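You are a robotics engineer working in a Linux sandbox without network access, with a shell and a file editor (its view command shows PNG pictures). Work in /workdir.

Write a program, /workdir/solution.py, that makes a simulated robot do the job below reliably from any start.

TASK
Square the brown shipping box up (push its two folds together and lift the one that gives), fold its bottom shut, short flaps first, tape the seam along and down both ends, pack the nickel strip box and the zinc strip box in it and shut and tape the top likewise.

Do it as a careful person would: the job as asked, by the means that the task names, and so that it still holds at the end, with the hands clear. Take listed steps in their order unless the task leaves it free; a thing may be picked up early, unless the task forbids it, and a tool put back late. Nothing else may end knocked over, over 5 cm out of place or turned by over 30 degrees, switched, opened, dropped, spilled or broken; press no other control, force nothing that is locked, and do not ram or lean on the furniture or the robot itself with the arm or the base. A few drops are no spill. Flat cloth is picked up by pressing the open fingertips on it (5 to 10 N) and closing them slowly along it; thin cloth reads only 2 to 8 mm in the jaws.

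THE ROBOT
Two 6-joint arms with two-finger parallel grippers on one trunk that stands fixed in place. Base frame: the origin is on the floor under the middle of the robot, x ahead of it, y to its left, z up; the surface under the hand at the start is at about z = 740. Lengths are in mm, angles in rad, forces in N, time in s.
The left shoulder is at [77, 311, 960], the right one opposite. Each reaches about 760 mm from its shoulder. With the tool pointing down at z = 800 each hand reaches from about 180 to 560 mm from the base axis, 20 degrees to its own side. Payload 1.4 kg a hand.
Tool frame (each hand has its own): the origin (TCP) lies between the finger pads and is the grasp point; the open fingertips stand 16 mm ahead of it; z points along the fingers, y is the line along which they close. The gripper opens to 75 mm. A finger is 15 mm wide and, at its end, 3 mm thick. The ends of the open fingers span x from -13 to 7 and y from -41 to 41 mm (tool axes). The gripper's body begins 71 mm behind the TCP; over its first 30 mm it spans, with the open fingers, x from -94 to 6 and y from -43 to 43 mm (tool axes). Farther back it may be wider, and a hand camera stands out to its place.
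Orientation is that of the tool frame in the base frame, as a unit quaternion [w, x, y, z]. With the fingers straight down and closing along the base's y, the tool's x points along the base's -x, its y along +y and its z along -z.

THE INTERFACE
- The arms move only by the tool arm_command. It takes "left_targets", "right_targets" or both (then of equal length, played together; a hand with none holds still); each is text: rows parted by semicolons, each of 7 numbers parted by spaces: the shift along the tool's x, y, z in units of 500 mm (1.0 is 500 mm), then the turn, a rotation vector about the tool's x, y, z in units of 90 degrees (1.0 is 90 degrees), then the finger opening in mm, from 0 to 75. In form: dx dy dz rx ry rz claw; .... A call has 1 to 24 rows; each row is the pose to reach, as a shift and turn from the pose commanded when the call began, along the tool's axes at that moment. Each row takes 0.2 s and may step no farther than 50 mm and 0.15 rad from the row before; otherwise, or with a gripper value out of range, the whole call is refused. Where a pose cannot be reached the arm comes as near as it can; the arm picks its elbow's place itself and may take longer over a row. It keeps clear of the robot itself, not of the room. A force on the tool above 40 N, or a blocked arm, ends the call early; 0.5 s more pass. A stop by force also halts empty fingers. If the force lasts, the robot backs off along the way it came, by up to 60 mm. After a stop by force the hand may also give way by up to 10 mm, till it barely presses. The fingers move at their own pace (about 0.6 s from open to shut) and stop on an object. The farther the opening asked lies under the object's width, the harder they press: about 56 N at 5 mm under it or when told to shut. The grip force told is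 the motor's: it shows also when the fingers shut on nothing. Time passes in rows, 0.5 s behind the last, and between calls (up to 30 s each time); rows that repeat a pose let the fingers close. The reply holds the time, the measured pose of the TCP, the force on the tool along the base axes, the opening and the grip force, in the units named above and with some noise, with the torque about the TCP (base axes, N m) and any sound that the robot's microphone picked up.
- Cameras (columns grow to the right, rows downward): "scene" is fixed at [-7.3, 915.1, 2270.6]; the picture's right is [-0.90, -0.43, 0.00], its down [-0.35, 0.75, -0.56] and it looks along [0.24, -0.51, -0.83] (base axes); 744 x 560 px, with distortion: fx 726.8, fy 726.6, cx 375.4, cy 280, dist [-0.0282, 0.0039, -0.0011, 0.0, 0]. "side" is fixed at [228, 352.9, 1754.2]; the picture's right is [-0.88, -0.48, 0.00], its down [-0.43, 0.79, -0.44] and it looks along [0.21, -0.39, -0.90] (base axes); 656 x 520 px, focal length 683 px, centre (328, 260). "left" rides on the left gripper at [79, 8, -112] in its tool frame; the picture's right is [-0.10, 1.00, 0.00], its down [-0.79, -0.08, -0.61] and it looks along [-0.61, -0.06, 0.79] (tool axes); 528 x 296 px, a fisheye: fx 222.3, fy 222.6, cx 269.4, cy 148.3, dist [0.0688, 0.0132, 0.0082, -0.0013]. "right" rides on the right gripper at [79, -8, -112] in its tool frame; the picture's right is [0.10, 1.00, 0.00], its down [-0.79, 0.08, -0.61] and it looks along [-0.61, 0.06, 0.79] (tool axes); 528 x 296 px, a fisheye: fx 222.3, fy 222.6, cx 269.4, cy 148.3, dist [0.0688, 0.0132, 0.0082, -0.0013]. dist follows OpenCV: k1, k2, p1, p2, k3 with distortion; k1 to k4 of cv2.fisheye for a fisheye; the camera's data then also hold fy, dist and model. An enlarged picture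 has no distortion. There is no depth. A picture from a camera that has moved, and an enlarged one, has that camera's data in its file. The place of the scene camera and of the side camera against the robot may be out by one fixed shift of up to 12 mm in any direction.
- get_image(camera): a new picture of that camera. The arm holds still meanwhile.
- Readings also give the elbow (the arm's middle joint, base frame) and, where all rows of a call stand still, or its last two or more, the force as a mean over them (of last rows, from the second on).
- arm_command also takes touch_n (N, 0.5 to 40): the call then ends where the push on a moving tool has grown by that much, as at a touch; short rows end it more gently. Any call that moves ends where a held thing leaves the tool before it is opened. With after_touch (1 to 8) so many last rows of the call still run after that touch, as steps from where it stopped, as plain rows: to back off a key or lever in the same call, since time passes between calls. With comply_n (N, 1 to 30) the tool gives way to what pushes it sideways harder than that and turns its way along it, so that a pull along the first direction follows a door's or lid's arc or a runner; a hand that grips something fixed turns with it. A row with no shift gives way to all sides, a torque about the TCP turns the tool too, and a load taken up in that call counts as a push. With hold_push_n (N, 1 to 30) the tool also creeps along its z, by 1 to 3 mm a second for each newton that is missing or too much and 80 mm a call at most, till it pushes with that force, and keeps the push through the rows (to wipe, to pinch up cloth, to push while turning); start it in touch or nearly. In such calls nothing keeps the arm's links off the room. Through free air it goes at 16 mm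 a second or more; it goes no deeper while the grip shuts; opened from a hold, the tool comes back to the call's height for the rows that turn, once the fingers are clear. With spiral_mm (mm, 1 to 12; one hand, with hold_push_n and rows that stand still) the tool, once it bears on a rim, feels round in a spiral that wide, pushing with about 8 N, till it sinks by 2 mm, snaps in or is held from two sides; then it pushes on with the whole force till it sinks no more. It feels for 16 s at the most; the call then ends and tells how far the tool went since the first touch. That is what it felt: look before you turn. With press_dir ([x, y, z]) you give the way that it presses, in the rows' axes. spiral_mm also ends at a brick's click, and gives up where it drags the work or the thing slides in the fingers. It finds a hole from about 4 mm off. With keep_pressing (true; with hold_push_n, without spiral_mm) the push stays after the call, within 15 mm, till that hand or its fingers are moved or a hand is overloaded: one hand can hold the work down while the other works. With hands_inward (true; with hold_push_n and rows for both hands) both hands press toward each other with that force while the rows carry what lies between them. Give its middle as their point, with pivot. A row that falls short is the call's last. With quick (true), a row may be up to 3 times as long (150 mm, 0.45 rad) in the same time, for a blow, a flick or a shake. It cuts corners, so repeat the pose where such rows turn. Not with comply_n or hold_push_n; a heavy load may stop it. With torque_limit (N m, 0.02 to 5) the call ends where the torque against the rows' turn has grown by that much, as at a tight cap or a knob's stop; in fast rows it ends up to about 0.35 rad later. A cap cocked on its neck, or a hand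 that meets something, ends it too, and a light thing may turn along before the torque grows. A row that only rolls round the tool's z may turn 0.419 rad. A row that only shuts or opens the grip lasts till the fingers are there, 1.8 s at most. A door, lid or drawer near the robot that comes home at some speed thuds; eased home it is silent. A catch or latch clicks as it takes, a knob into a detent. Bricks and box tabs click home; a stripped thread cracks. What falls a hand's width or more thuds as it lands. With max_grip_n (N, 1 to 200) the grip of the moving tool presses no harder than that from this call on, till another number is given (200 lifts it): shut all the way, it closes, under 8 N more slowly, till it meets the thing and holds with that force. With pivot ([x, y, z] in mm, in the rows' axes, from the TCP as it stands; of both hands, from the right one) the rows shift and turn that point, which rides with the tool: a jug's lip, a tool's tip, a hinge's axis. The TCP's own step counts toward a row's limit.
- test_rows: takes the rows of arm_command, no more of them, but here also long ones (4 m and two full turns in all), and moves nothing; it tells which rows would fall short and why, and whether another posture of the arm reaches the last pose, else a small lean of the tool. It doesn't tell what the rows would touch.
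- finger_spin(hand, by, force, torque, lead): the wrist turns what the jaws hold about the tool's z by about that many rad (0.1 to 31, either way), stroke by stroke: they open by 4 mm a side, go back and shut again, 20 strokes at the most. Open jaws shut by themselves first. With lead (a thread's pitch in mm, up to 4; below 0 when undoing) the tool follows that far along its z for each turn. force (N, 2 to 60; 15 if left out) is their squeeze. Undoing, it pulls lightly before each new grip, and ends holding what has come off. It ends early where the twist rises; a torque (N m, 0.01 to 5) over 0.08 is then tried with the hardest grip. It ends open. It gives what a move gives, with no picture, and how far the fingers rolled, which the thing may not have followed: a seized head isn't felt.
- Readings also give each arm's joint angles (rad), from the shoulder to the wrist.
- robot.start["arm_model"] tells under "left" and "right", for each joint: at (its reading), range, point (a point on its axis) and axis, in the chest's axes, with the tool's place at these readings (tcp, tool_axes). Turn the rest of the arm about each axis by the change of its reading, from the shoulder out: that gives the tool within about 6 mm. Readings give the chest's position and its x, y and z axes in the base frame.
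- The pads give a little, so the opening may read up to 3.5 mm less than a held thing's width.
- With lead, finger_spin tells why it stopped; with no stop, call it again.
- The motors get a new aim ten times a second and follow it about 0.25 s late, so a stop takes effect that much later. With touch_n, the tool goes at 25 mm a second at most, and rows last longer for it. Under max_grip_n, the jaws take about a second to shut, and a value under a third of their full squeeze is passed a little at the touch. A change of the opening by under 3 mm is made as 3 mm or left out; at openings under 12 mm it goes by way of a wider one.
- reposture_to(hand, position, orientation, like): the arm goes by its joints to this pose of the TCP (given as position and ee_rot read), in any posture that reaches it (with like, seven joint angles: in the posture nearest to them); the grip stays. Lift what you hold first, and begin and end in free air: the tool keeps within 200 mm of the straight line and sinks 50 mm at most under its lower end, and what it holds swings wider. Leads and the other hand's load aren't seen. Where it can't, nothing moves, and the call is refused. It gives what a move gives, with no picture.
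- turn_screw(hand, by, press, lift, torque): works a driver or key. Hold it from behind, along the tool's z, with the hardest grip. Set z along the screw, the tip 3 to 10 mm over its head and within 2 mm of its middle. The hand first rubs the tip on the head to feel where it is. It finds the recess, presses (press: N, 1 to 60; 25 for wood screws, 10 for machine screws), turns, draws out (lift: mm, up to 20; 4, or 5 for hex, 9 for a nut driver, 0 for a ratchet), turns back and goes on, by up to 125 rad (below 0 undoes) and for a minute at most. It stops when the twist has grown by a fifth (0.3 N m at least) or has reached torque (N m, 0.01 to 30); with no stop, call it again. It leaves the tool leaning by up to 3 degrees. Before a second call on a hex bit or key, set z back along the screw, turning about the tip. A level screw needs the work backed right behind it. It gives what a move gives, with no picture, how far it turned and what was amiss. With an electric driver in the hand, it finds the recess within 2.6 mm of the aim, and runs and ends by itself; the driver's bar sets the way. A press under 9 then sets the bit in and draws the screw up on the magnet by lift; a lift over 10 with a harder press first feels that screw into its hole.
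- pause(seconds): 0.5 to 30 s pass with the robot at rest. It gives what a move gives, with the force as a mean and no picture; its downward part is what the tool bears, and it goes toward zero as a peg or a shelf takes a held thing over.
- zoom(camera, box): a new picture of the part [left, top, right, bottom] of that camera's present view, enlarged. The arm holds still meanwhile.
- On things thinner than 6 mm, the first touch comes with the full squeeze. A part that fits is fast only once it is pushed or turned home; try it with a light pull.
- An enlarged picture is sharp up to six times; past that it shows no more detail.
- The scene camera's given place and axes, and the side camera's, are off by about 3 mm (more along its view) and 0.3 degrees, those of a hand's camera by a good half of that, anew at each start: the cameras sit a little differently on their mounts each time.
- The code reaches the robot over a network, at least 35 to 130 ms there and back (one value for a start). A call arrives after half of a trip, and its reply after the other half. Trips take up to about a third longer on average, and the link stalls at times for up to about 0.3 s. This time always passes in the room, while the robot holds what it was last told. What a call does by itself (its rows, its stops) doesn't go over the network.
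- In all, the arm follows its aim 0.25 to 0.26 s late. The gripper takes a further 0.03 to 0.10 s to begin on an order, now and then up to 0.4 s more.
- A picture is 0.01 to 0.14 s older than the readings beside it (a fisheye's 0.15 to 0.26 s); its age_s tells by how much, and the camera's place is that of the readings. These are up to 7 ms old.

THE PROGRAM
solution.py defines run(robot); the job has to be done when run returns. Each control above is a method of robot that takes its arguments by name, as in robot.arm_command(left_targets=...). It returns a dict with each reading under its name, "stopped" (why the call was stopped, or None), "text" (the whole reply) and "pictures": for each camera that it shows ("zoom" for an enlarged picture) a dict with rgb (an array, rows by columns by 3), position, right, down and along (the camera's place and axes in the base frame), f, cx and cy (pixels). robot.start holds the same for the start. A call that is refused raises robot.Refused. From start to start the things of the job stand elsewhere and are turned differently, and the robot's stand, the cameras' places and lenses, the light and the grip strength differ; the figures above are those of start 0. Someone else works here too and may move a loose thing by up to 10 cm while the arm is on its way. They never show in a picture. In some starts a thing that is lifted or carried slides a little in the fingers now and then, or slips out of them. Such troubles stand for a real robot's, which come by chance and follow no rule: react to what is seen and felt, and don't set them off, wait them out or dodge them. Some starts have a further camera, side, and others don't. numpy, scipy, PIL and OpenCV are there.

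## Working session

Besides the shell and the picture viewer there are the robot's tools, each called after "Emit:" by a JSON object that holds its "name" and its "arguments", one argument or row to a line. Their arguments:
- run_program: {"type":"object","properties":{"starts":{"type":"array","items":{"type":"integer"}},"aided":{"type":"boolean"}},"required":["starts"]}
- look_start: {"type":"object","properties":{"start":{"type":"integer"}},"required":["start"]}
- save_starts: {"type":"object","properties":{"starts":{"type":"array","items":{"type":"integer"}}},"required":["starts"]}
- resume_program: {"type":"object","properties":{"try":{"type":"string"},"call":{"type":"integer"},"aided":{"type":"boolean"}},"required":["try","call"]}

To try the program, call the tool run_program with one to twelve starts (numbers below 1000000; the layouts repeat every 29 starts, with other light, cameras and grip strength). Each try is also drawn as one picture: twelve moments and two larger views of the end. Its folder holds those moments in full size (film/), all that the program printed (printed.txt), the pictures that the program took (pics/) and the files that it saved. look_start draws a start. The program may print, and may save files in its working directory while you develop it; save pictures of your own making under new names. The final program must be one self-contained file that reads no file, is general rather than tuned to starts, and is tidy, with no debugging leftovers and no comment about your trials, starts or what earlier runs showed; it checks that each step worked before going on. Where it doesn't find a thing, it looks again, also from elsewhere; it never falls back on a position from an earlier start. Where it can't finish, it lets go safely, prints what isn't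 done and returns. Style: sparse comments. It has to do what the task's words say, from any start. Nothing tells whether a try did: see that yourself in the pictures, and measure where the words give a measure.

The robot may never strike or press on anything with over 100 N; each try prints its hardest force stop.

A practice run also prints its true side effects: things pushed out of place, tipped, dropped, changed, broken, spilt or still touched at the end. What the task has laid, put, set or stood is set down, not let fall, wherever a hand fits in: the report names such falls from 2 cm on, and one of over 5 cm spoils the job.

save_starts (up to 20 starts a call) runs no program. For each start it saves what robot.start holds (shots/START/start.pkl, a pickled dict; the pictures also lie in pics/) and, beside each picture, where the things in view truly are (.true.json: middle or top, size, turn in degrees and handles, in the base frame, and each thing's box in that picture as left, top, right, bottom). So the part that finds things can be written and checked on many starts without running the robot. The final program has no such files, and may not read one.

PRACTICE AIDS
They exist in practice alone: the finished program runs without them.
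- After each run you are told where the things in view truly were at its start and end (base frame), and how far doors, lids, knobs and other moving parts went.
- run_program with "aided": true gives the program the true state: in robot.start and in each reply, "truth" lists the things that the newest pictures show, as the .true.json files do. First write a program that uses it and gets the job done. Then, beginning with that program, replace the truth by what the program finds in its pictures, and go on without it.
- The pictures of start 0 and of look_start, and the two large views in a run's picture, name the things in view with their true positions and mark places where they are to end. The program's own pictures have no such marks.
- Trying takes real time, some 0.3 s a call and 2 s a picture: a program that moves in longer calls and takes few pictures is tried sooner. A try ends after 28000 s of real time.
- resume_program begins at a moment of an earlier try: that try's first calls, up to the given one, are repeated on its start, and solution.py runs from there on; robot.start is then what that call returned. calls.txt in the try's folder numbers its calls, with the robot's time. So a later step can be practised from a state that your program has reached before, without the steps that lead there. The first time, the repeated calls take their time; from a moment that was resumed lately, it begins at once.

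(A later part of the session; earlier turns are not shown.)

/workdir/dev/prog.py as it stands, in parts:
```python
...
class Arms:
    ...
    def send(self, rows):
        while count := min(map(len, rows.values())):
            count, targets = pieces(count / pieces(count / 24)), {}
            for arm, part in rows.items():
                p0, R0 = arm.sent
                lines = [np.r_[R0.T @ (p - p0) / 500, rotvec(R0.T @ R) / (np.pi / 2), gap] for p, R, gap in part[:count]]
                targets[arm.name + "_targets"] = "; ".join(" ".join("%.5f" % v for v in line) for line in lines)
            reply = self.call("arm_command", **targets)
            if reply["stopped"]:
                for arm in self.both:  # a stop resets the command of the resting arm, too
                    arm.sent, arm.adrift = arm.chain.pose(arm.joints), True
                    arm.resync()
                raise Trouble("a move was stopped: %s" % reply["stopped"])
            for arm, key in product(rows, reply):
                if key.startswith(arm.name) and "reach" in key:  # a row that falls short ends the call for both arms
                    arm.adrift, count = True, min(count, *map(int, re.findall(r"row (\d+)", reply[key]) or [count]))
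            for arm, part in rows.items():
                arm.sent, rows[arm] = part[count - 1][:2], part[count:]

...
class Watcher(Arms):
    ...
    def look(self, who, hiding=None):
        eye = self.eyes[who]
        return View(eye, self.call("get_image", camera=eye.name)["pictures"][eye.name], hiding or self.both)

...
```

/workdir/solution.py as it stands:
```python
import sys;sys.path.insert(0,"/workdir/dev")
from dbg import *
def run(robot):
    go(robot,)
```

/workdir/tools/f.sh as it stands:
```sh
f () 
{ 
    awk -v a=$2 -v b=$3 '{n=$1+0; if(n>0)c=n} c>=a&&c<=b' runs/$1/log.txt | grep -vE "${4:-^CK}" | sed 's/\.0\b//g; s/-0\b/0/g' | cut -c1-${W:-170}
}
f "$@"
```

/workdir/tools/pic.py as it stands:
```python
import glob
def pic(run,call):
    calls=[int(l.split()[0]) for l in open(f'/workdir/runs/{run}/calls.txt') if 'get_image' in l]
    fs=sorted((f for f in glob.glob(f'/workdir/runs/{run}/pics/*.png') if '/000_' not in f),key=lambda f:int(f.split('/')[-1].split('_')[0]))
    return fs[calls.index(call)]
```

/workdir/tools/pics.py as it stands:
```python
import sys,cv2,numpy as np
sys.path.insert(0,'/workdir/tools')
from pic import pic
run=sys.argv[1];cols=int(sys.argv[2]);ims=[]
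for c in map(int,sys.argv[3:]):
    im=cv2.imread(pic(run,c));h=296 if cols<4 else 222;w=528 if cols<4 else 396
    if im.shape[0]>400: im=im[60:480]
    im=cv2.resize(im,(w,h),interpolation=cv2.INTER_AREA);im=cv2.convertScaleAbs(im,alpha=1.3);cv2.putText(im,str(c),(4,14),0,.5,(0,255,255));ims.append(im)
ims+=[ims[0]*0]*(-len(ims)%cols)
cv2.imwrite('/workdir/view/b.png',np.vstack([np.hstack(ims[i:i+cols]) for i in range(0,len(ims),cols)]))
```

View /workdir/runs/117_start141/film.png

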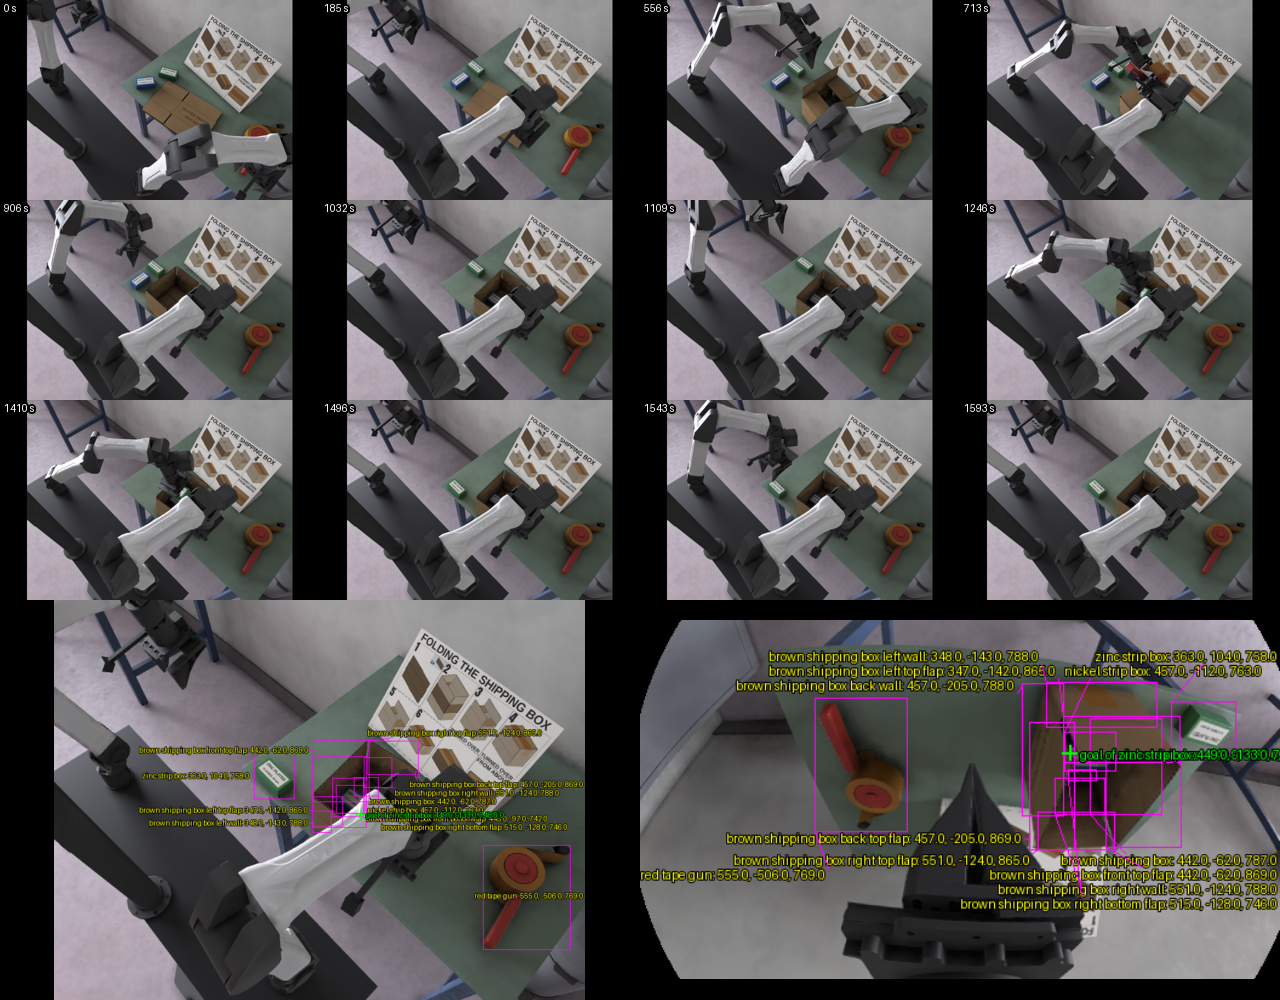

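```bash
cd /workdir; sed -n 446,482p runs/117_start141/calls.txt | tr '\n' ';' | sed 's/ s / /g; s/arm_command/A/g; s/get_image/I/g'; echo; python3 tools/pics.py 117_start141 3 456 458 460 461 463 471 477 478 480; tools/f.sh 117_start141 494 570 '^CK|^[0-9]+ box|slack|Beginning' | cut -c1-150 | head -36
```

```text
446 944.3 A;447 946.4 A;448 947.2 reposture_to;449 951.9 A;450 952.0 I;451 952.9 reposture_to;452 956.7 A;453 956.9 I;454 959.9 A;455 963.6 A;456 963.7 I;457 968.8 A;458 969.0 I;459 972.4 A;460 972.5 I;461 972.6 I;462 978.8 A;463 978.9 I;464 981.0 A;465 986.7 A;466 986.8 I;467 989.7 A;468 989.8 I;469 992.9 A;470 995.6 A;471 995.7 I;472 1001.1 A;473 1002.0 reposture_to;474 1003.6 A;475 1003.7 I;476 1006.7 A;477 1006.8 I;478 1007.0 I;479 1012.5 A;480 1012.6 I;481 1014.6 A;482 1018.0 A;
496 zinc (483.8,140.4,90.2) 0.29 42
496 zinc (175.6,-335.5,69.2) 0.37 66
498 ** reach left row 14 (row 14: the arm would meet the other arm; short by 18 mm and 0.052 rad) [('(82,53,24,81,84,111)', 262, 51), ('(82,53,24,81,8
499 ** reach left row 1 (row 1: the arm would meet the other arm; short by 19 mm and 0.07 rad) [('(82,53,24,81,84,111)', 262, 51), ('(82,53,24,81,84,1
500 anchor left (23.4,23.2,-6.4)
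502 ** reach left row 1 (row 1: the arm would meet the other arm; short by 21 mm and 0.07 rad) [('(82,53,24,81,84,111)', 263, 51), ('(82,53,24,81,84,1
503 ** reach left row 1 (row 1: the arm would meet the other arm; short by 18 mm and 0.07 rad) [('(82,53,24,81,84,111)', 263, 51), ('(82,53,24,81,84,1
506 zinc (175.6,-335.5,69.2) 0.00 0
506 zinc (530.5,133.6,90.3) 0.74 55
510 zinc (530.6,133.6,90.7) 0.77 116
510 take zinc 180 [0 -30 0] 38.7 45
513 zinc (524.3,122,90.4) 0.27 20
513 TROUBLE the zinc has been moved
     T front(440,-57,787) yaw 5 tilt 90 shear 89 B 90/90/90/90 T 1/0/1/0
522 STEP pack top
523 anchor left (-26.1,17.5,-24.8)
526 contents nickel 45
526 contents zinc 0
526 pack zinc [(7.2,7,7.9,-29.7,156.2,161,140.5,95.9) 26] (0.1,1,0)
529 zinc (537.3,132,91.4) 0.35 52
529 zinc (576.9,110.4,114) 0.15 22
532 zinc (586.4,116.3,92.1) 0.80 120
535 zinc (588.4,118.3,91.2) 0.78 108
535 stow zinc (385,105,90) [129.3 257.7 54 94.4 96.2] [131.8 54.7 46.1 17.6 5]
535 take zinc 180 [10 0 10] 36.5 91.9
537 zinc (586.9,117.4,91.6) 1.00 75
538 at zinc (0.8,0.3,2.5)
544 down (-5.4,1.6,8.5) (0.4,0,0)
550 zinc (378.8,105.4,89.9) 0.93 137
550 take zinc 180 [0 -30 0] 97.3 45
552 zinc (378.3,105.2,89.2) 1.00 75
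553 at zinc (-3.3,1.4,0.9)
559 confirm (1.1,-1,0.5) 0.83 [[48 70] [84 94] [44 47]]
564 **  stopped in row 8 (left hand): the force on the tool passed its limit at 40 N (the readings are from after the stop); the commanded pose is now
565 down (-3.9,5,36.4) (0.6,0.2,0)
566 TROUBLE the zinc does not go down
```

View /workdir/view/b.png

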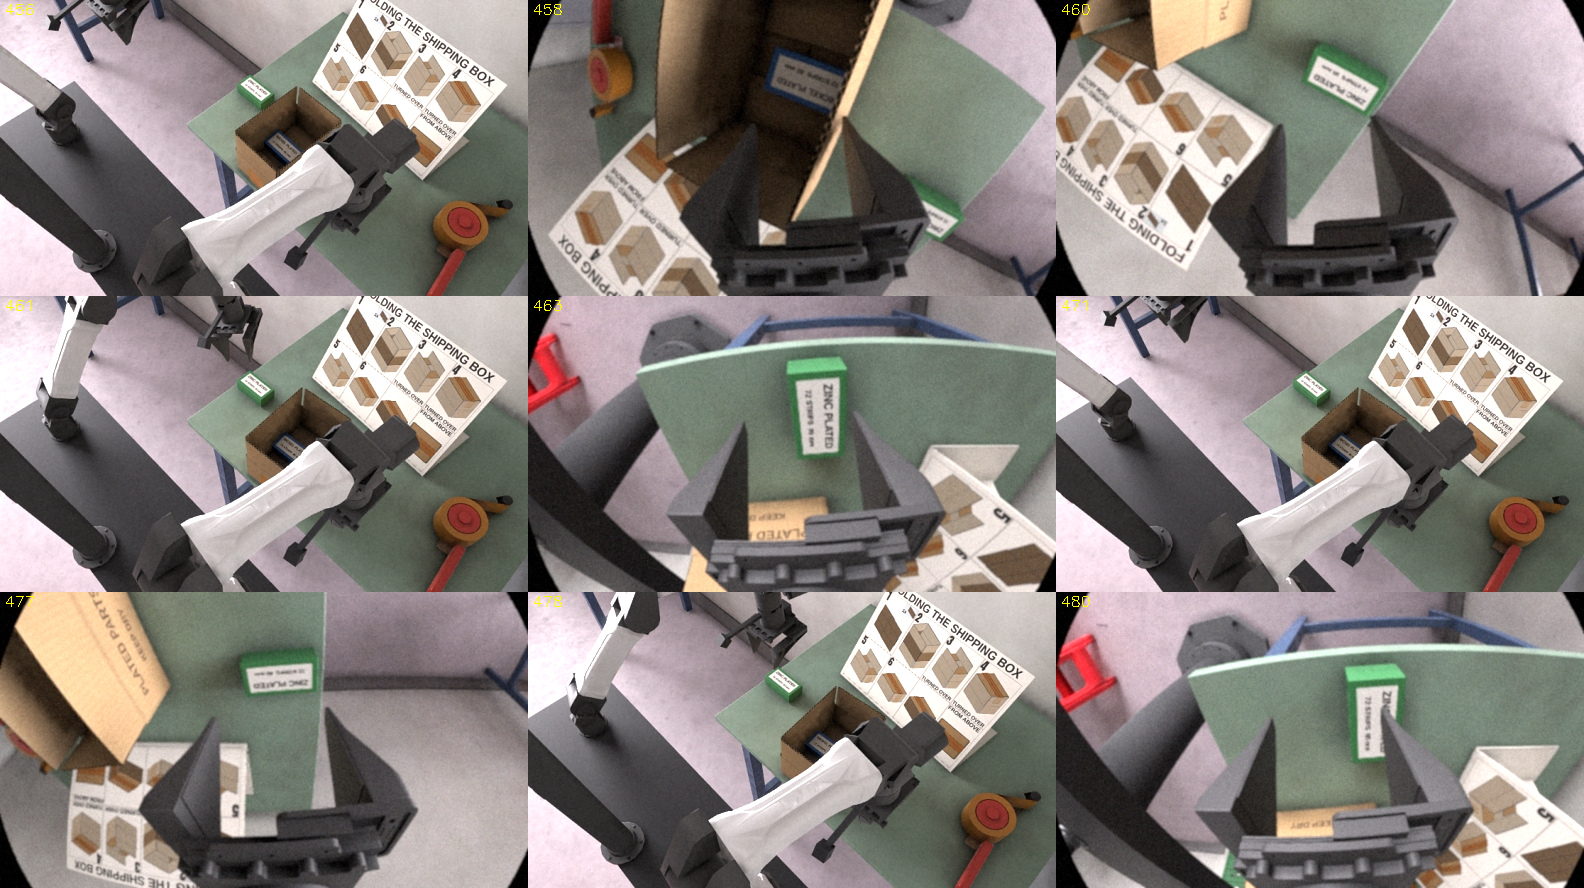

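```bash
cd /workdir; wc -l src/*.py; cat tools/final.py; cat tools/sol.sh; cat tools/mk.sh
```

```text
  118 src/a_geo.py
  322 src/b_arm.py
  226 src/c_see.py
   85 src/d_things.py
  217 src/e_look.py
  154 src/f_moves.py
   85 src/g_plan.py
  220 src/h_hand.py
  141 src/i_tape.py
  442 src/j_job.py
 2010 total
"""src/*.py without the logging -> solution.py"""
import glob,re,ast
text=''.join(open(f).read() for f in sorted(glob.glob('/workdir/src/*.py')))
text=text.replace('''
    def log(self, *a):
        pass

    probe = trace = log
''','')
drop=re.compile(r'\s*((self\.|job\.|self\.job\.)(log|trace)\(|job\.sight =|job\.offset =|self\.seen =)')
text='\n'.join(l for l in text.split('\n') if not drop.match(l))
text=text.replace('for i in range(90):','for _ in range(90):')
text=text.replace('except Trouble as trouble:','except Trouble:')
text=re.sub(r'\n*\n(# -{20,})',r'\n\n\n\1',text).rstrip()+'\n'
tree=ast.parse(text)
assert not re.search(r'\.(log|trace|probe|seen|sight)\b',text.replace('np.log',''))
for f in ast.walk(tree):
    if isinstance(f,ast.FunctionDef):
        st={n.id for n in ast.walk(f) if isinstance(n,ast.Name) and isinstance(n.ctx,ast.Store)}|{a.arg for a in f.args.args}
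        ld={n.id for n in ast.walk(f) if isinstance(n,ast.Name) and isinstance(n.ctx,ast.Load)}
        if st-ld-{'_','self'}: print('unused in',f.name,st-ld-{'_','self'})
for name in {n.name for n in ast.walk(tree) if isinstance(n,(ast.FunctionDef,ast.ClassDef))}|{t.id for n in tree.body if isinstance(n,ast.Assign) for t in ast.walk(n) if isinstance(t,ast.Name)}|{n.attr for n in ast.walk(tree) if isinstance(n,ast.Attribute) and isinstance(n.ctx,ast.Store)}:
    if len(re.findall(r'\b%s\b'%name,text))<2 and not name.startswith('__'): print('once only',name)
open('/workdir/solution.py','w').write(text)
print(len(text.split('\n')),'lines, longest',max(map(len,text.split('\n'))))
#!/bin/bash
# writes the dev stub: args of go()
cd /workdir; tools/mk.sh; printf 'import sys;sys.path.insert(0,"/workdir/dev")\nfrom dbg import *\ndef run(robot):\n    go(robot,%s)\n' "$1" > solution.py
#!/bin/bash
cd /workdir; cat src/*.py > dev/prog.py
```

```bash
cd /workdir; cat src/j_job.py
```

```text
# ---------------------------------------------------------------- the job

SPRUNG = 78, 52  # the angles to which folded short and long flaps spring back


def apart(a, b):
    return norm(a[:2] - b[:2]), abs(wrap(a[2] - b[2], 180))


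class Job(Handler):
    def __init__(self, robot):
        super().__init__(robot)
        self.taped, self.patched, self.inside, self.packed = set(), set(), {}, False
        self.aimed, self.tried = None, Counter()

    def meet(self, goals):
        """Brings the hands to where a step on the box begins, and sees that the box is still there."""
        for arm, goal in goals.items():
            self.travel(arm, goal, hold=2)
        self.confirm_box(*self.both)

    def drag(self, x):
        """Slides and turns the flat box to its site under two fingertips."""
        site = self.sites["flat"]
        self.clear_table()
        places = sweep(x[:3], vec(*site[:2], x[2] + np.clip(wrap(site[2] - x[2]), -100, 100)), (0, -70))

        def way(arm, slant, lean, pitch):
            spot = Rz(slant - (places[0][2] + places[-1][2]) / 2) @ Y * 100 * arm.side + (0, -70, 7)
            return [Goal(from_local(place, spot), Rx(-arm.side * lean) @ Ry(-pitch) @ DOWN, 0, -4 * Z) for place in places]

        def margins(arm, *option):
            return np.r_[self.margins(arm, way(arm, *option)[::3], ("arm", "table", "box")), 35 - abs(option[0]) / 4]

        slants = {slant: {arm: best_of(product([slant], (15, 30), (0, 15, 30)), lambda o: margins(arm, *o)) for arm in self.both}
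                  for slant in (0, 20, -20)}
        choice = best_of(slants.values(), lambda options: [margins(arm, *options[arm]) for arm in self.both])
        ways = {arm: way(arm, *choice[arm]) for arm in self.both}
        self.log("drag", list(choice.values()), [margins(arm, *choice[arm]).min() for arm in self.both])
        self.meet({arm: goals[0].but(60 * Z, force=0 * Z) for arm, goals in ways.items()})
        self.expect(lies(places[-1]), lies(places[-1], 15))
        self.move({arm: [goals[0].but(force=0 * Z), goals[0]] for arm, goals in ways.items()}, step=7, hold=2)
        self.move(ways, step=12, hold=2)
        self.firm_up(*self.both)
        self.log("dragged", *[arm.lag() for arm in self.both], *[arm.goal.force for arm in self.both])
        self.move({arm: [arm.goal.but(force=0 * Z), arm.goal.but(60 * Z, force=0 * Z)] for arm in self.both})

    def open_box(self, x):
        """Pushes the two folds together, lifts the one that gives, and takes the wall past upright to spring back square."""
        left, right = self.both

        def go(a=None, b=None, **options):
            self.move({arm: framed(x, goals) for arm, goals in ((left, a), (right, b)) if goals}, **options)

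        def check(most):
            lags = [Rz(-x[2]) @ arm.lag() for arm in self.both]
            self.log("  lags", *lags)
            if lags[0][1] < -most or lags[0][2] > 10 or lags[1][1] > most or lags[1][2] < -most:
                raise Trouble("a fingertip has slipped off its fold")
            if lags[1][1] < -48:
                go(b=[lifter(-225, 70), lifter(-235, 33), lifter(-240, 8), lifter(-255, 8)], step=10)
                raise Trouble("the fold does not give")

        self.sites["flat"], shear = x[:3], x[3]
        self.clear_table()
        start = lifter(-251, 3, 0) if shear < 7 else rising_wall(shear).but(vec(0, -22, -6), force=0 * Z)
        self.meet({left: framed(x, backstop(50)), right: framed(x, start.but(47 * Z))})
        self.expect(*(lies(x, angle) for angle in (90, FLAT, 18, 40, 65)))
        go(backstop(3, 0, 2), start.but(force=-2 * Z * (shear < 7)), step=7, hold=2)
        if shear < 7:
            floor = to_local(x, right.point(start.at))[2]
            go(b=[lifter(-249, floor + 5, 0), lifter(-216, floor + 4, 0)], step=5)
            fold = to_local(x, right.point(start.at))[1]
            x, shear = np.r_[from_local(x, (fold + 235) * Y)[:2], x[2]], 13
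            self.log("fold", floor, fold, to_local(x, left.point(left.goal.at)))
            stop = to_local(x, left.goal.p)[1] - 111
            go(backstop(6).but((stop + 12) * Y), lifter(-243, 16, 0))  # a fold that has ridden up drops back
            self.grip(right, 7)
            go(backstop(3, 0, 2).but((stop + 4) * Y), lifter(-239, 5, force=(0, 0, -2)), step=5, hold=2)
            go(backstop(3, 6, 4).but(stop * Y), lifter(-235, 5, force=(0, 8, -2)), step=0.4)
            check(16)
            go(backstop(3, 8, 5).but(stop * Y), lifter(-235, 33, force=(0, 8, 0)), step=5, hold=2)
            check(18)
            go(backstop(3, 24, 5).but(stop * Y), lifter(-235, 33, force=(0, 24, -2.4)), hold=3)
            check(24)
            self.wait(5)
        stop = to_local(x, left.goal.p)[1] - 111
        for angles in np.array_split(np.linspace(shear, 90, 24)[1:], 5):
            go([backstop(3, max(wall_push(a), 3), 5).but(stop * Y) for a in angles], [rising_wall(a) for a in angles], step=10, hold=0)
            check(45)
        go([backstop(3).but(stop * Y), backstop(38).but(30 * Y), backstop(133).but(130 * Y)])
        go(b=on_fold(90, 4), hold=2)
        go(b=[on_fold(a, 4) if a < 112 else on_fold(a, 0, 132) for a in range(95, 141, 5)], hold=3)
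        self.wait(5)
        go(b=[*(on_fold(a) for a in range(135, 109, -5)), on_fold(100, 0, 160), on_fold(90, 0, 190)])

    def trim_square(self, x):
        """Rocks the box by its upper fold until it stands square."""
        goal = 90 + np.clip((90 - x[3]) * 1.2, -25, 25)
        self.meet({self.right: framed(x, on_fold(x[3], 0, 175))})
        self.expect(lies(x, 90), lies(x, x[3]))
        self.move({self.right: framed(x, [on_fold(x[3], 0, 150), on_fold(x[3], 4)])}, step=8, hold=2)
        self.move({self.right: framed(x, [on_fold(a, 4) for a in np.linspace(x[3], goal, 6)])}, step=8, hold=4)
        self.move({self.right: framed(x, [on_fold((goal + 90) / 2, 0, 150), on_fold(90, 0, 190)])}, step=8)

    def stand_up(self, x):
        arm, site = self.right, self.sites["bottom flaps"]
        self.meet({arm: framed(x, HOOKING[0])})
        self.expect(stands("bottom", site), lies(x, 90))
        self.move({arm: framed(x, HOOKING[1:3])}, step=15)
        self.move({arm: framed(x, HOOKING[3:])}, step=10)
        self.grip(arm, 0)
        self.check_grip(arm, "box")
        *carry, down, away = raising(x[:3], crosswise(site))
        self.move({arm: carry}, step=20)
        self.move({arm: down}, step=5, hold=2)
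        self.grip(arm, 40)
        self.move({arm: away})

    def aim_for(self, site, x):
        """The site, moved against the miss of the last try at it."""
        if self.aimed is not None and np.less(apart(x, self.aimed), (15, 5)).all():
            site = site[:3] + np.r_[self.aimed[:2] - x[:2], wrap(self.aimed[2] - x[2], 180)] * 0.6
        self.aimed = site[:3]
        return self.aimed

    def shift_box(self, site, x):
        """Takes the standing box by a long flap and turns it to a site."""
        def way(option):
            _, side, roll, turn, pitch = option
            return [framed(place, round_long(side, roll, pitch), RIM[self.up]) for place in sweep(x[:3], vec(site[0], site[1], turn))]

        def margins(option):
            goals = way(option)
            return [self.margins(option[0], goals[::2] + [goals[0].but(70 * Z), goals[-1].but(70 * Z)], MOVABLE),
                    60 - abs(option[3] - x[2]) / 4 - abs(option[4]) / 2]

        site = self.aim_for(site, x)
        nearest = x[2] + wrap(site[2] - x[2], 180)
        turns = {nearest, nearest - 180 * np.sign(nearest - x[2])} if abs(nearest - x[2]) > 60 else {nearest}
        option = best_of(product(self.both, (-1, 1), (0, 180), turns, (0, 15, 30, -12)), margins)
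        self.log("shift", option[0].name, option[1:], np.min(margins(option)[0]))
        arm, goals = option[0], way(option)
        self.meet({arm: goals[0].but(70 * Z)})
        self.expect((self.up, np.r_[site[:2], option[3], x[3:]]), (self.up, x))
        self.move({arm: goals[0]}, step=20, hold=2)
        self.grip(arm, 0)
        self.check_grip(arm, "box")
        self.move({arm: [goal.but(10 * Z, gap=0) for goal in goals] + [goals[-1].but(-Z, gap=0)]}, step=15, hold=2)
        self.grip(arm, 40)
        self.move({arm: arm.goal.but(70 * Z)})

    def straighten(self, x):
        """Bends back a long flap that leans in and would stop the short ones."""
        def way(roll, pitch):
            grip = round_long(side, roll, pitch).but(-35 * sin(lean) * side * Y, gap=60)
            bent = [round_long(side, roll, pitch, bend).but(gap=0, force=-4 * Z) for bend in (3, min(0.8 * lean + 6, 35))]
            return framed(x, [grip.but(70 * Z), grip, *bent], RIM[self.up])

        side, lean = 1 if x[6] > x[4] else -1, max(x[4], x[6])
        arm, *option = best_of(product(self.both, (0, 180), (0, 15, 30, -12)),
                               lambda o: [self.margins(o[0], way(*o[1:]), MOVABLE), 60 - abs(o[2]) / 2])
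        above, grip, upright, bent = way(*option)
        self.log("straighten", arm.name, option, side, lean)
        self.meet({arm: above})
        self.expect((self.up, np.where(np.arange(8) == 5 + side, 0, x)), (self.up, x))
        self.move({arm: grip}, step=20, hold=2)
        self.grip(arm, 0)
        self.check_grip(arm, "box")
        self.move({arm: [upright, bent]}, step=5, turn=0.05)
        self.wait(8)
        self.move({arm: upright.but(force=0 * Z)}, step=5, turn=0.05)
        self.grip(arm, 40)
        self.move({arm: arm.goal.but(70 * Z)})

    def fold_short(self, x):
        """Bends both short flaps far in, so that they spring back no farther than to nearly shut."""
        def way(arm, *poses):
            least = flap_angle(x, Rz(frame[2]) @ Y * arm.side) - 10
            goals = [on_short(arm.side, radius, angle, force * (angle > least), *lean) for radius, angle, force, *lean in poses]
            return framed(frame, goals, RIM[self.up])

        def go(*poses, step):
            self.move({arm: way(arm, *poses) for arm in self.both}, step=step)

        frame = crosswise(x)
        self.meet({arm: way(arm, (95, -35, 0))[0] for arm in self.both})
        self.expect(*((self.up, np.r_[x[:5], a, x[6], b]) for a, b in product((SPRUNG[0], 0), repeat=2)))
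        go((66, -25, 0), (62, -10, 0), step=15)
        go((60, 0, 0), (60, 15, 2), (60, 30, 3), (60, 45, 3.5), (60, 60, 4), step=8)
        go((56, 75, 4, 30), (56, 90, 4, 30), (52, 105, 5, 22), (52, 123, 5, 22), (52, 140, 5, 22), step=8)
        self.wait(60)
        go(*((52, angle, 0, 25) for angle in (120, 100, 80, 60, 30)), (100, 0, 0, 25), step=15)

    def expect_shut(self, x):
        self.expect(*(stands(self.up, x, SPRUNG[0], angle) for angle in (90, SPRUNG[1], 20)))

    def follow_box(self, frame, angle):
        """The frame of the box after it has slid aside under fingers that hold its long flaps at an angle."""
        fit = self.fit_box(*stands(self.up, frame, SPRUNG[0], angle), [self.look(who) for who in self.eyes])
        aside = to_local(frame, np.r_[fit.x[:2], 0])[1] * (fit.score > 0.5)
        return np.r_[from_local(frame, aside * Y)[:2], frame[2]], aside

    def fold_long(self, x):
        """Shuts the long flaps together; if one stays behind, it follows while the other hand holds the box down."""
        def way(arm, *poses):
            return framed(frame, [on_long(arm.side, *pose) for pose in poses], height)

        def go(*poses):
            self.move({arm: way(arm, *poses) for arm in self.both}, step=6, hold=3)

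        def rest(arm):
            poses = (62, 15, 5), (62, 22, 7), (60, 35, 7), (58, 45, 7), (55, 60, 6), (52, 75, 6), (50, 90, 7)
            return [pose for pose in poses if pose[1] > angles[arm]]

        def span():
            return norm(self.left.point() - self.right.point())

        frame, height = lengthwise(x), RIM[self.up]
        angles = {arm: np.clip(flap_angle(x, Rz(frame[2]) @ Y * arm.side), 0, 60) for arm in self.both}
        fresh = min(angles.values()) < 25
        self.meet({arm: way(arm, (95, angles[arm] - 35))[0] for arm in self.both})
        self.expect_shut(x)
        self.move({arm: way(arm, (68, angles[arm] - 25), (64, angles[arm] - 10)) for arm in self.both}, step=15)
        if max(angles.values()) < 25:
            go((62, 0, 0), (62, 15, 5), (62, 22, 7))
            self.log("long", span())
            if span() > 104:  # both have met the short flaps, which give way slowly
                go((60, 20, 12))
                for i in range(90):
                    if span() < 92:
                        break
                    self.wait(4)
                else:
                    self.expect(stands(self.up, x), stands(self.up, x, SPRUNG[0]))
                    raise Trouble("the short flaps are in the way")
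                self.log("waited", i * 4, span())
            go((60, 33, 7))
            frame, aside = self.follow_box(frame, 35)
            self.log("aside", aside, span())
            angles = {arm: 33 + 1.3 * aside * arm.side for arm in self.both}
        first, last = sorted(self.both, key=angles.get, reverse=True)
        if angles[first] - angles[last] < 15:
            go(*rest(last))
        else:
            self.move({first: way(first, *rest(first)[:-2], (48, 75, 6), (43, 90, 8), (43, 90, 21))}, step=6, hold=3)
            for goal in way(last, *((r + 3, a, 1.4 * force) if a < 40 else (r, a, force) for r, a, force in rest(last))):
                self.move({last: goal, first: first.goal.but(force=-goal.force * (1, 1, 0) - 21 * Z)}, step=6, hold=6)
                self.peek()
                if (Rz(-frame[2]) @ last.lag())[1] * last.side > 8:
                    break
            self.move({first: first.goal.but(force=-7 * Z)})
        self.wait(30 if fresh else 3)
        frame = self.follow_box(frame, 90)[0]
        self.log("shut", *[to_local(frame, arm.point(), height) for arm in self.both])
        self.expect_shut(frame)
        if span() > 68 or not all(-11 < arm.point()[2] - height < 15 for arm in self.both):
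            raise Trouble("the long flaps are not shut")
        self.note_box(*stands(self.up, frame, 90, 90))

    def hold_shut(self):
        """Lays the left fingertip across both long flaps, to free the right hand."""
        left, right = self.both
        x, height = self.places["box"], RIM[self.up]
        self.move({left: framed(x, [on_long(1, 54, 70), on_long(1, 54, 45), holding(-70, 10, 62), holding(-70, -9, 52)], height)}, step=15)
        self.move({left: framed(x, [holding(-70, -9, 30), holding(-70, -9, 10, 4), holding(-70, -9, 0, 9)], height)}, step=8, hold=2)
        self.move({left: left.goal.but(force=-HOLD * Z), right: [right.goal.but(force=0 * Z), framed(x, on_long(-1, 70, 45), height)]}, step=15)
        self.log("held", to_local(x, left.point(), height))
        if left.point()[2] < height - 12:
            raise Trouble("the fingertip has slipped between the flaps")

    def seal(self, x):
        left, right = self.both
        self.fold_long(x)
        self.hold_shut()
        self.attempt(self.take_gun, self.sites[self.up][3], arms=[right])
        taper = Taper(self)
        try:
            whole = taper.run()
        except Trouble:
            taper.give_up()
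            raise
        finally:
            self.expect_shut(self.places["box"])
        self.log("whole", whole)
        if whole or self.up in self.patched:
            self.taped.add(self.up)
        self.patched.add(self.up)
        self.move({left: [left.goal.but(force=0 * Z), left.goal.but(50 * Z, force=0 * Z)]})
        self.put_down(right, self.places["gun"])

    def carry_box(self, x, start, way, state):
        """Takes the box between two fingertips on its long walls, and leads them through places and heights."""
        x, half, bias = lengthwise(x), 73, np.zeros(3)

        def goals(place, z, out=0, squeeze=9):
            return {arm: framed(place, pinching(arm.side, -8, 0, half + out, squeeze), z).but(bias * arm.side) for arm in self.both}

        def span():
            return norm(self.left.point(self.left.goal.at) - self.right.point(self.right.goal.at))

        self.meet(goals(x, start + 110, 45, 0))
        self.expect(state, *self.expected)
        self.move(goals(x, start, 25, 0), step=20)
        self.move(goals(x, start, 5, 0), step=10)
        self.move(goals(x, start, -5, 0), step=4)
        self.move(goals(x, start, -5), hold=2)
        half = span() / 2
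        x = np.r_[x[:2] + np.mean([arm.lag() @ Rz(x[2])[:, 1] for arm in self.both]) * Rz(x[2])[:2, 1], x[2]]
        self.log("pinch", half, x)
        way = np.array([(*x, start), *way])
        for a, b in zip(way, way[1:]):
            for *place, z in np.linspace(a, b, pieces(norm((b - a) * (1, 1, 2, 1)) / 16) + 1)[1:]:
                self.move(goals(place, z), step=8, turn=0.07, hold=0)
                uneven, across = (self.left.lag() - self.right.lag()) / 2 + bias, Rz(place[2])[:, 1]
                bias = np.clip(bias - 0.6 * (uneven - across * (uneven @ across)), -25, 25)
                if span() < 2 * half - 15:
                    raise Trouble("the box has slipped from the fingers")
            self.log("swing", b, span() - 2 * half, bias)
        self.move(goals(place, z, 0, 0), step=5)
        self.move(goals(place, z, 25, 0), step=5)
        self.move(goals(place, z + 130, 50, 0))

    def slide_box(self, site, x):
        """Slides a box that has no upright flap to be taken by."""
        site, height = self.aim_for(site, x), min(RIM[self.up] - 40, 820)
        turned = x[2] + wrap(site[2] - x[2], 180)
        self.carry_box(x, height, [(*site, height)], (self.up, np.r_[site[:2], turned, x[3:]]))

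    def turn_over(self, x):
        """Lifts the box low on its walls, so that it swings over, and sets it down."""
        site, below = self.sites["landing"], 84
        start, radius, over, middle = RIM["bottom"] + 2 - below, np.hypot(110, below), site - (52, 0, 0), (x[0], *site[1:])
        way = [(*middle, start), (*middle, 935), (*over, 935), (*over, TABLE + radius * cos(20))]
        way += [(*(over + radius * (sin(a) - sin(20)) * X), TABLE - 2 + radius * cos(a)) for a in (35, 45, 52.6)]
        self.carry_box(x, start, way, stands("top", site))

    def pack(self, x):
        """Sets the next strip box down across the box's floor."""
        def way(turn):
            goal = framed(place, on_strip(turn, 0, OFF_CENTRE), TABLE + 2 * CARD).but(gap=0)
            return [self.eased(arm, goal.but(lift * Z)) for lift in range(175, 50, -20)] + [goal]

        def margins(goals):
            return [self.margins(arm, goals[::3] + goals[-1:], ("table", *MOVABLE)), 40 + 100 * (goals[0].R[2, 2] ** 2 - 1)]

        arm, x = self.left, lengthwise(x)
        inside = {**self.inside, **self.contents(x)}
        missing = [name for name in STRIPS if name not in inside]
        self.packed = not missing
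        if self.packed:
            return
        name, along = missing[0], -33 if sum(inside.values()) > 0 else 33
        place = np.r_[from_local(x, along * X)[:2], x[2]]
        *goals, goal = best_of(map(way, (90, -90)), margins)
        self.log("pack", name, margins(goals + [goal]), goal.R[:, 0])
        self.find_loose(name)
        if not self.within_reach(name):
            self.stow(name, self.obstacles["box"])
            self.find_loose(name)
        self.take_strip(name, self.places[name], {(0, OFF_CENTRE, 0): 45})
        self.meet({arm: goals[0]})
        self.check_grip(arm, name)
        self.firm_up(arm)
        try:
            self.move({arm: [g.but(force=arm.goal.force) for g in goals]}, step=15)
            self.set_down(arm, goal, gap=60)
            self.inside[name] = along
        finally:
            self.move({arm: [g.but(gap=None) for g in goals[::-1] if g.p[2] > arm.goal.p[2]]}, step=15)

    def at_site(self, x, name, margins):
        """Whether the work meant for the named site can be done where the box is."""
        site = self.sites[name]
        here = np.r_[x[:2], x[2] if self.up == "side" else site[2] + wrap(x[2] - site[2], 180), site[3:]]
        self.log("site", name, site, worst(margins(here)), worst(margins(site)))
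        self.tried[name] += 1
        return worst(margins(here)) > min(worst(margins(site)) - 4, 14) - 3 * max(self.tried[name] - 2, 0) ** 2 and apart(here, site)[0] < 45

    def next_step(self, x):
        """What is to be done next, going by how the box stands."""
        up = self.up
        if up == "side":
            if x[3] < 25 and not self.at_site(x, "flat", lambda x: self.squaring_margins(np.r_[x, self.sites["bottom flaps"][:2]])):
                return self.drag,
            return (self.open_box if x[3] < 70 else self.trim_square if abs(x[3] - 90) > 2.5 else self.stand_up),
        if up in self.taped and min(x[4], x[6]) > 64:
            return (self.turn_over,) if up == "bottom" else None
        self.taped.discard(up)
        if up == "top" and not self.packed:
            return self.pack,
        step, name, margins, mover = self.seal, up, self.sealing_margins, self.shift_box
        if max(x[4], x[6]) > 25 and self.tried["seal", up]:
            mover = self.slide_box
        elif min(x[5], x[7]) < 55 and self.tried["fold_short", up] < 4:
            if max(x[4], x[6]) > (3 if self.tried["fold_short", up] else 5) and self.tried["straighten", up] < 4:
                return self.straighten,
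            step, name, margins = self.fold_short, up + " flaps", self.short_flap_margins
        if not self.at_site(x, name, partial(margins, end=up)):
            return mover, self.sites[name]
        self.tried[name] = 0
        return step,

    def work(self):
        troubles = 0
        while troubles < 12:
            try:
                x = self.find_box()
                step = self.next_step(x)
                if step is None:
                    return
                key = step[0].__name__, self.up
                self.tried[key] += 1
                if self.tried[key] > (8 if step[0] == self.seal else 20):
                    break
                self.log("STEP", step[0].__name__, self.up)
                step[0](*step[1:], x)
            except Trouble as trouble:
                troubles += 1
                self.log("TROUBLE", trouble)
                print("Beginning anew: %s." % trouble)
                self.attempt(self.recover)
        raise Trouble("a step keeps failing")

    def unfinished(self):
        steps = {"squaring the box up": self.up != "side", "shutting and taping the bottom": "bottom" in self.taped,
                 "packing the strip boxes": self.packed, "shutting and taping the top": "top" in self.taped}
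        return [step for step, done in steps.items() if not done] or ["putting the gun back"]


def run(robot):
    job = Job(robot)
    try:
        job.attempt(job.survey)
        job.plan_sites()
        job.work()
        job.attempt(job.return_gun)
        job.park()
        print("The box is packed and taped.")
    except (Trouble, robot.Refused) as trouble:
        print("Not done: %s (%s)." % (", ".join(job.unfinished()), trouble))
        job.let_go()
```

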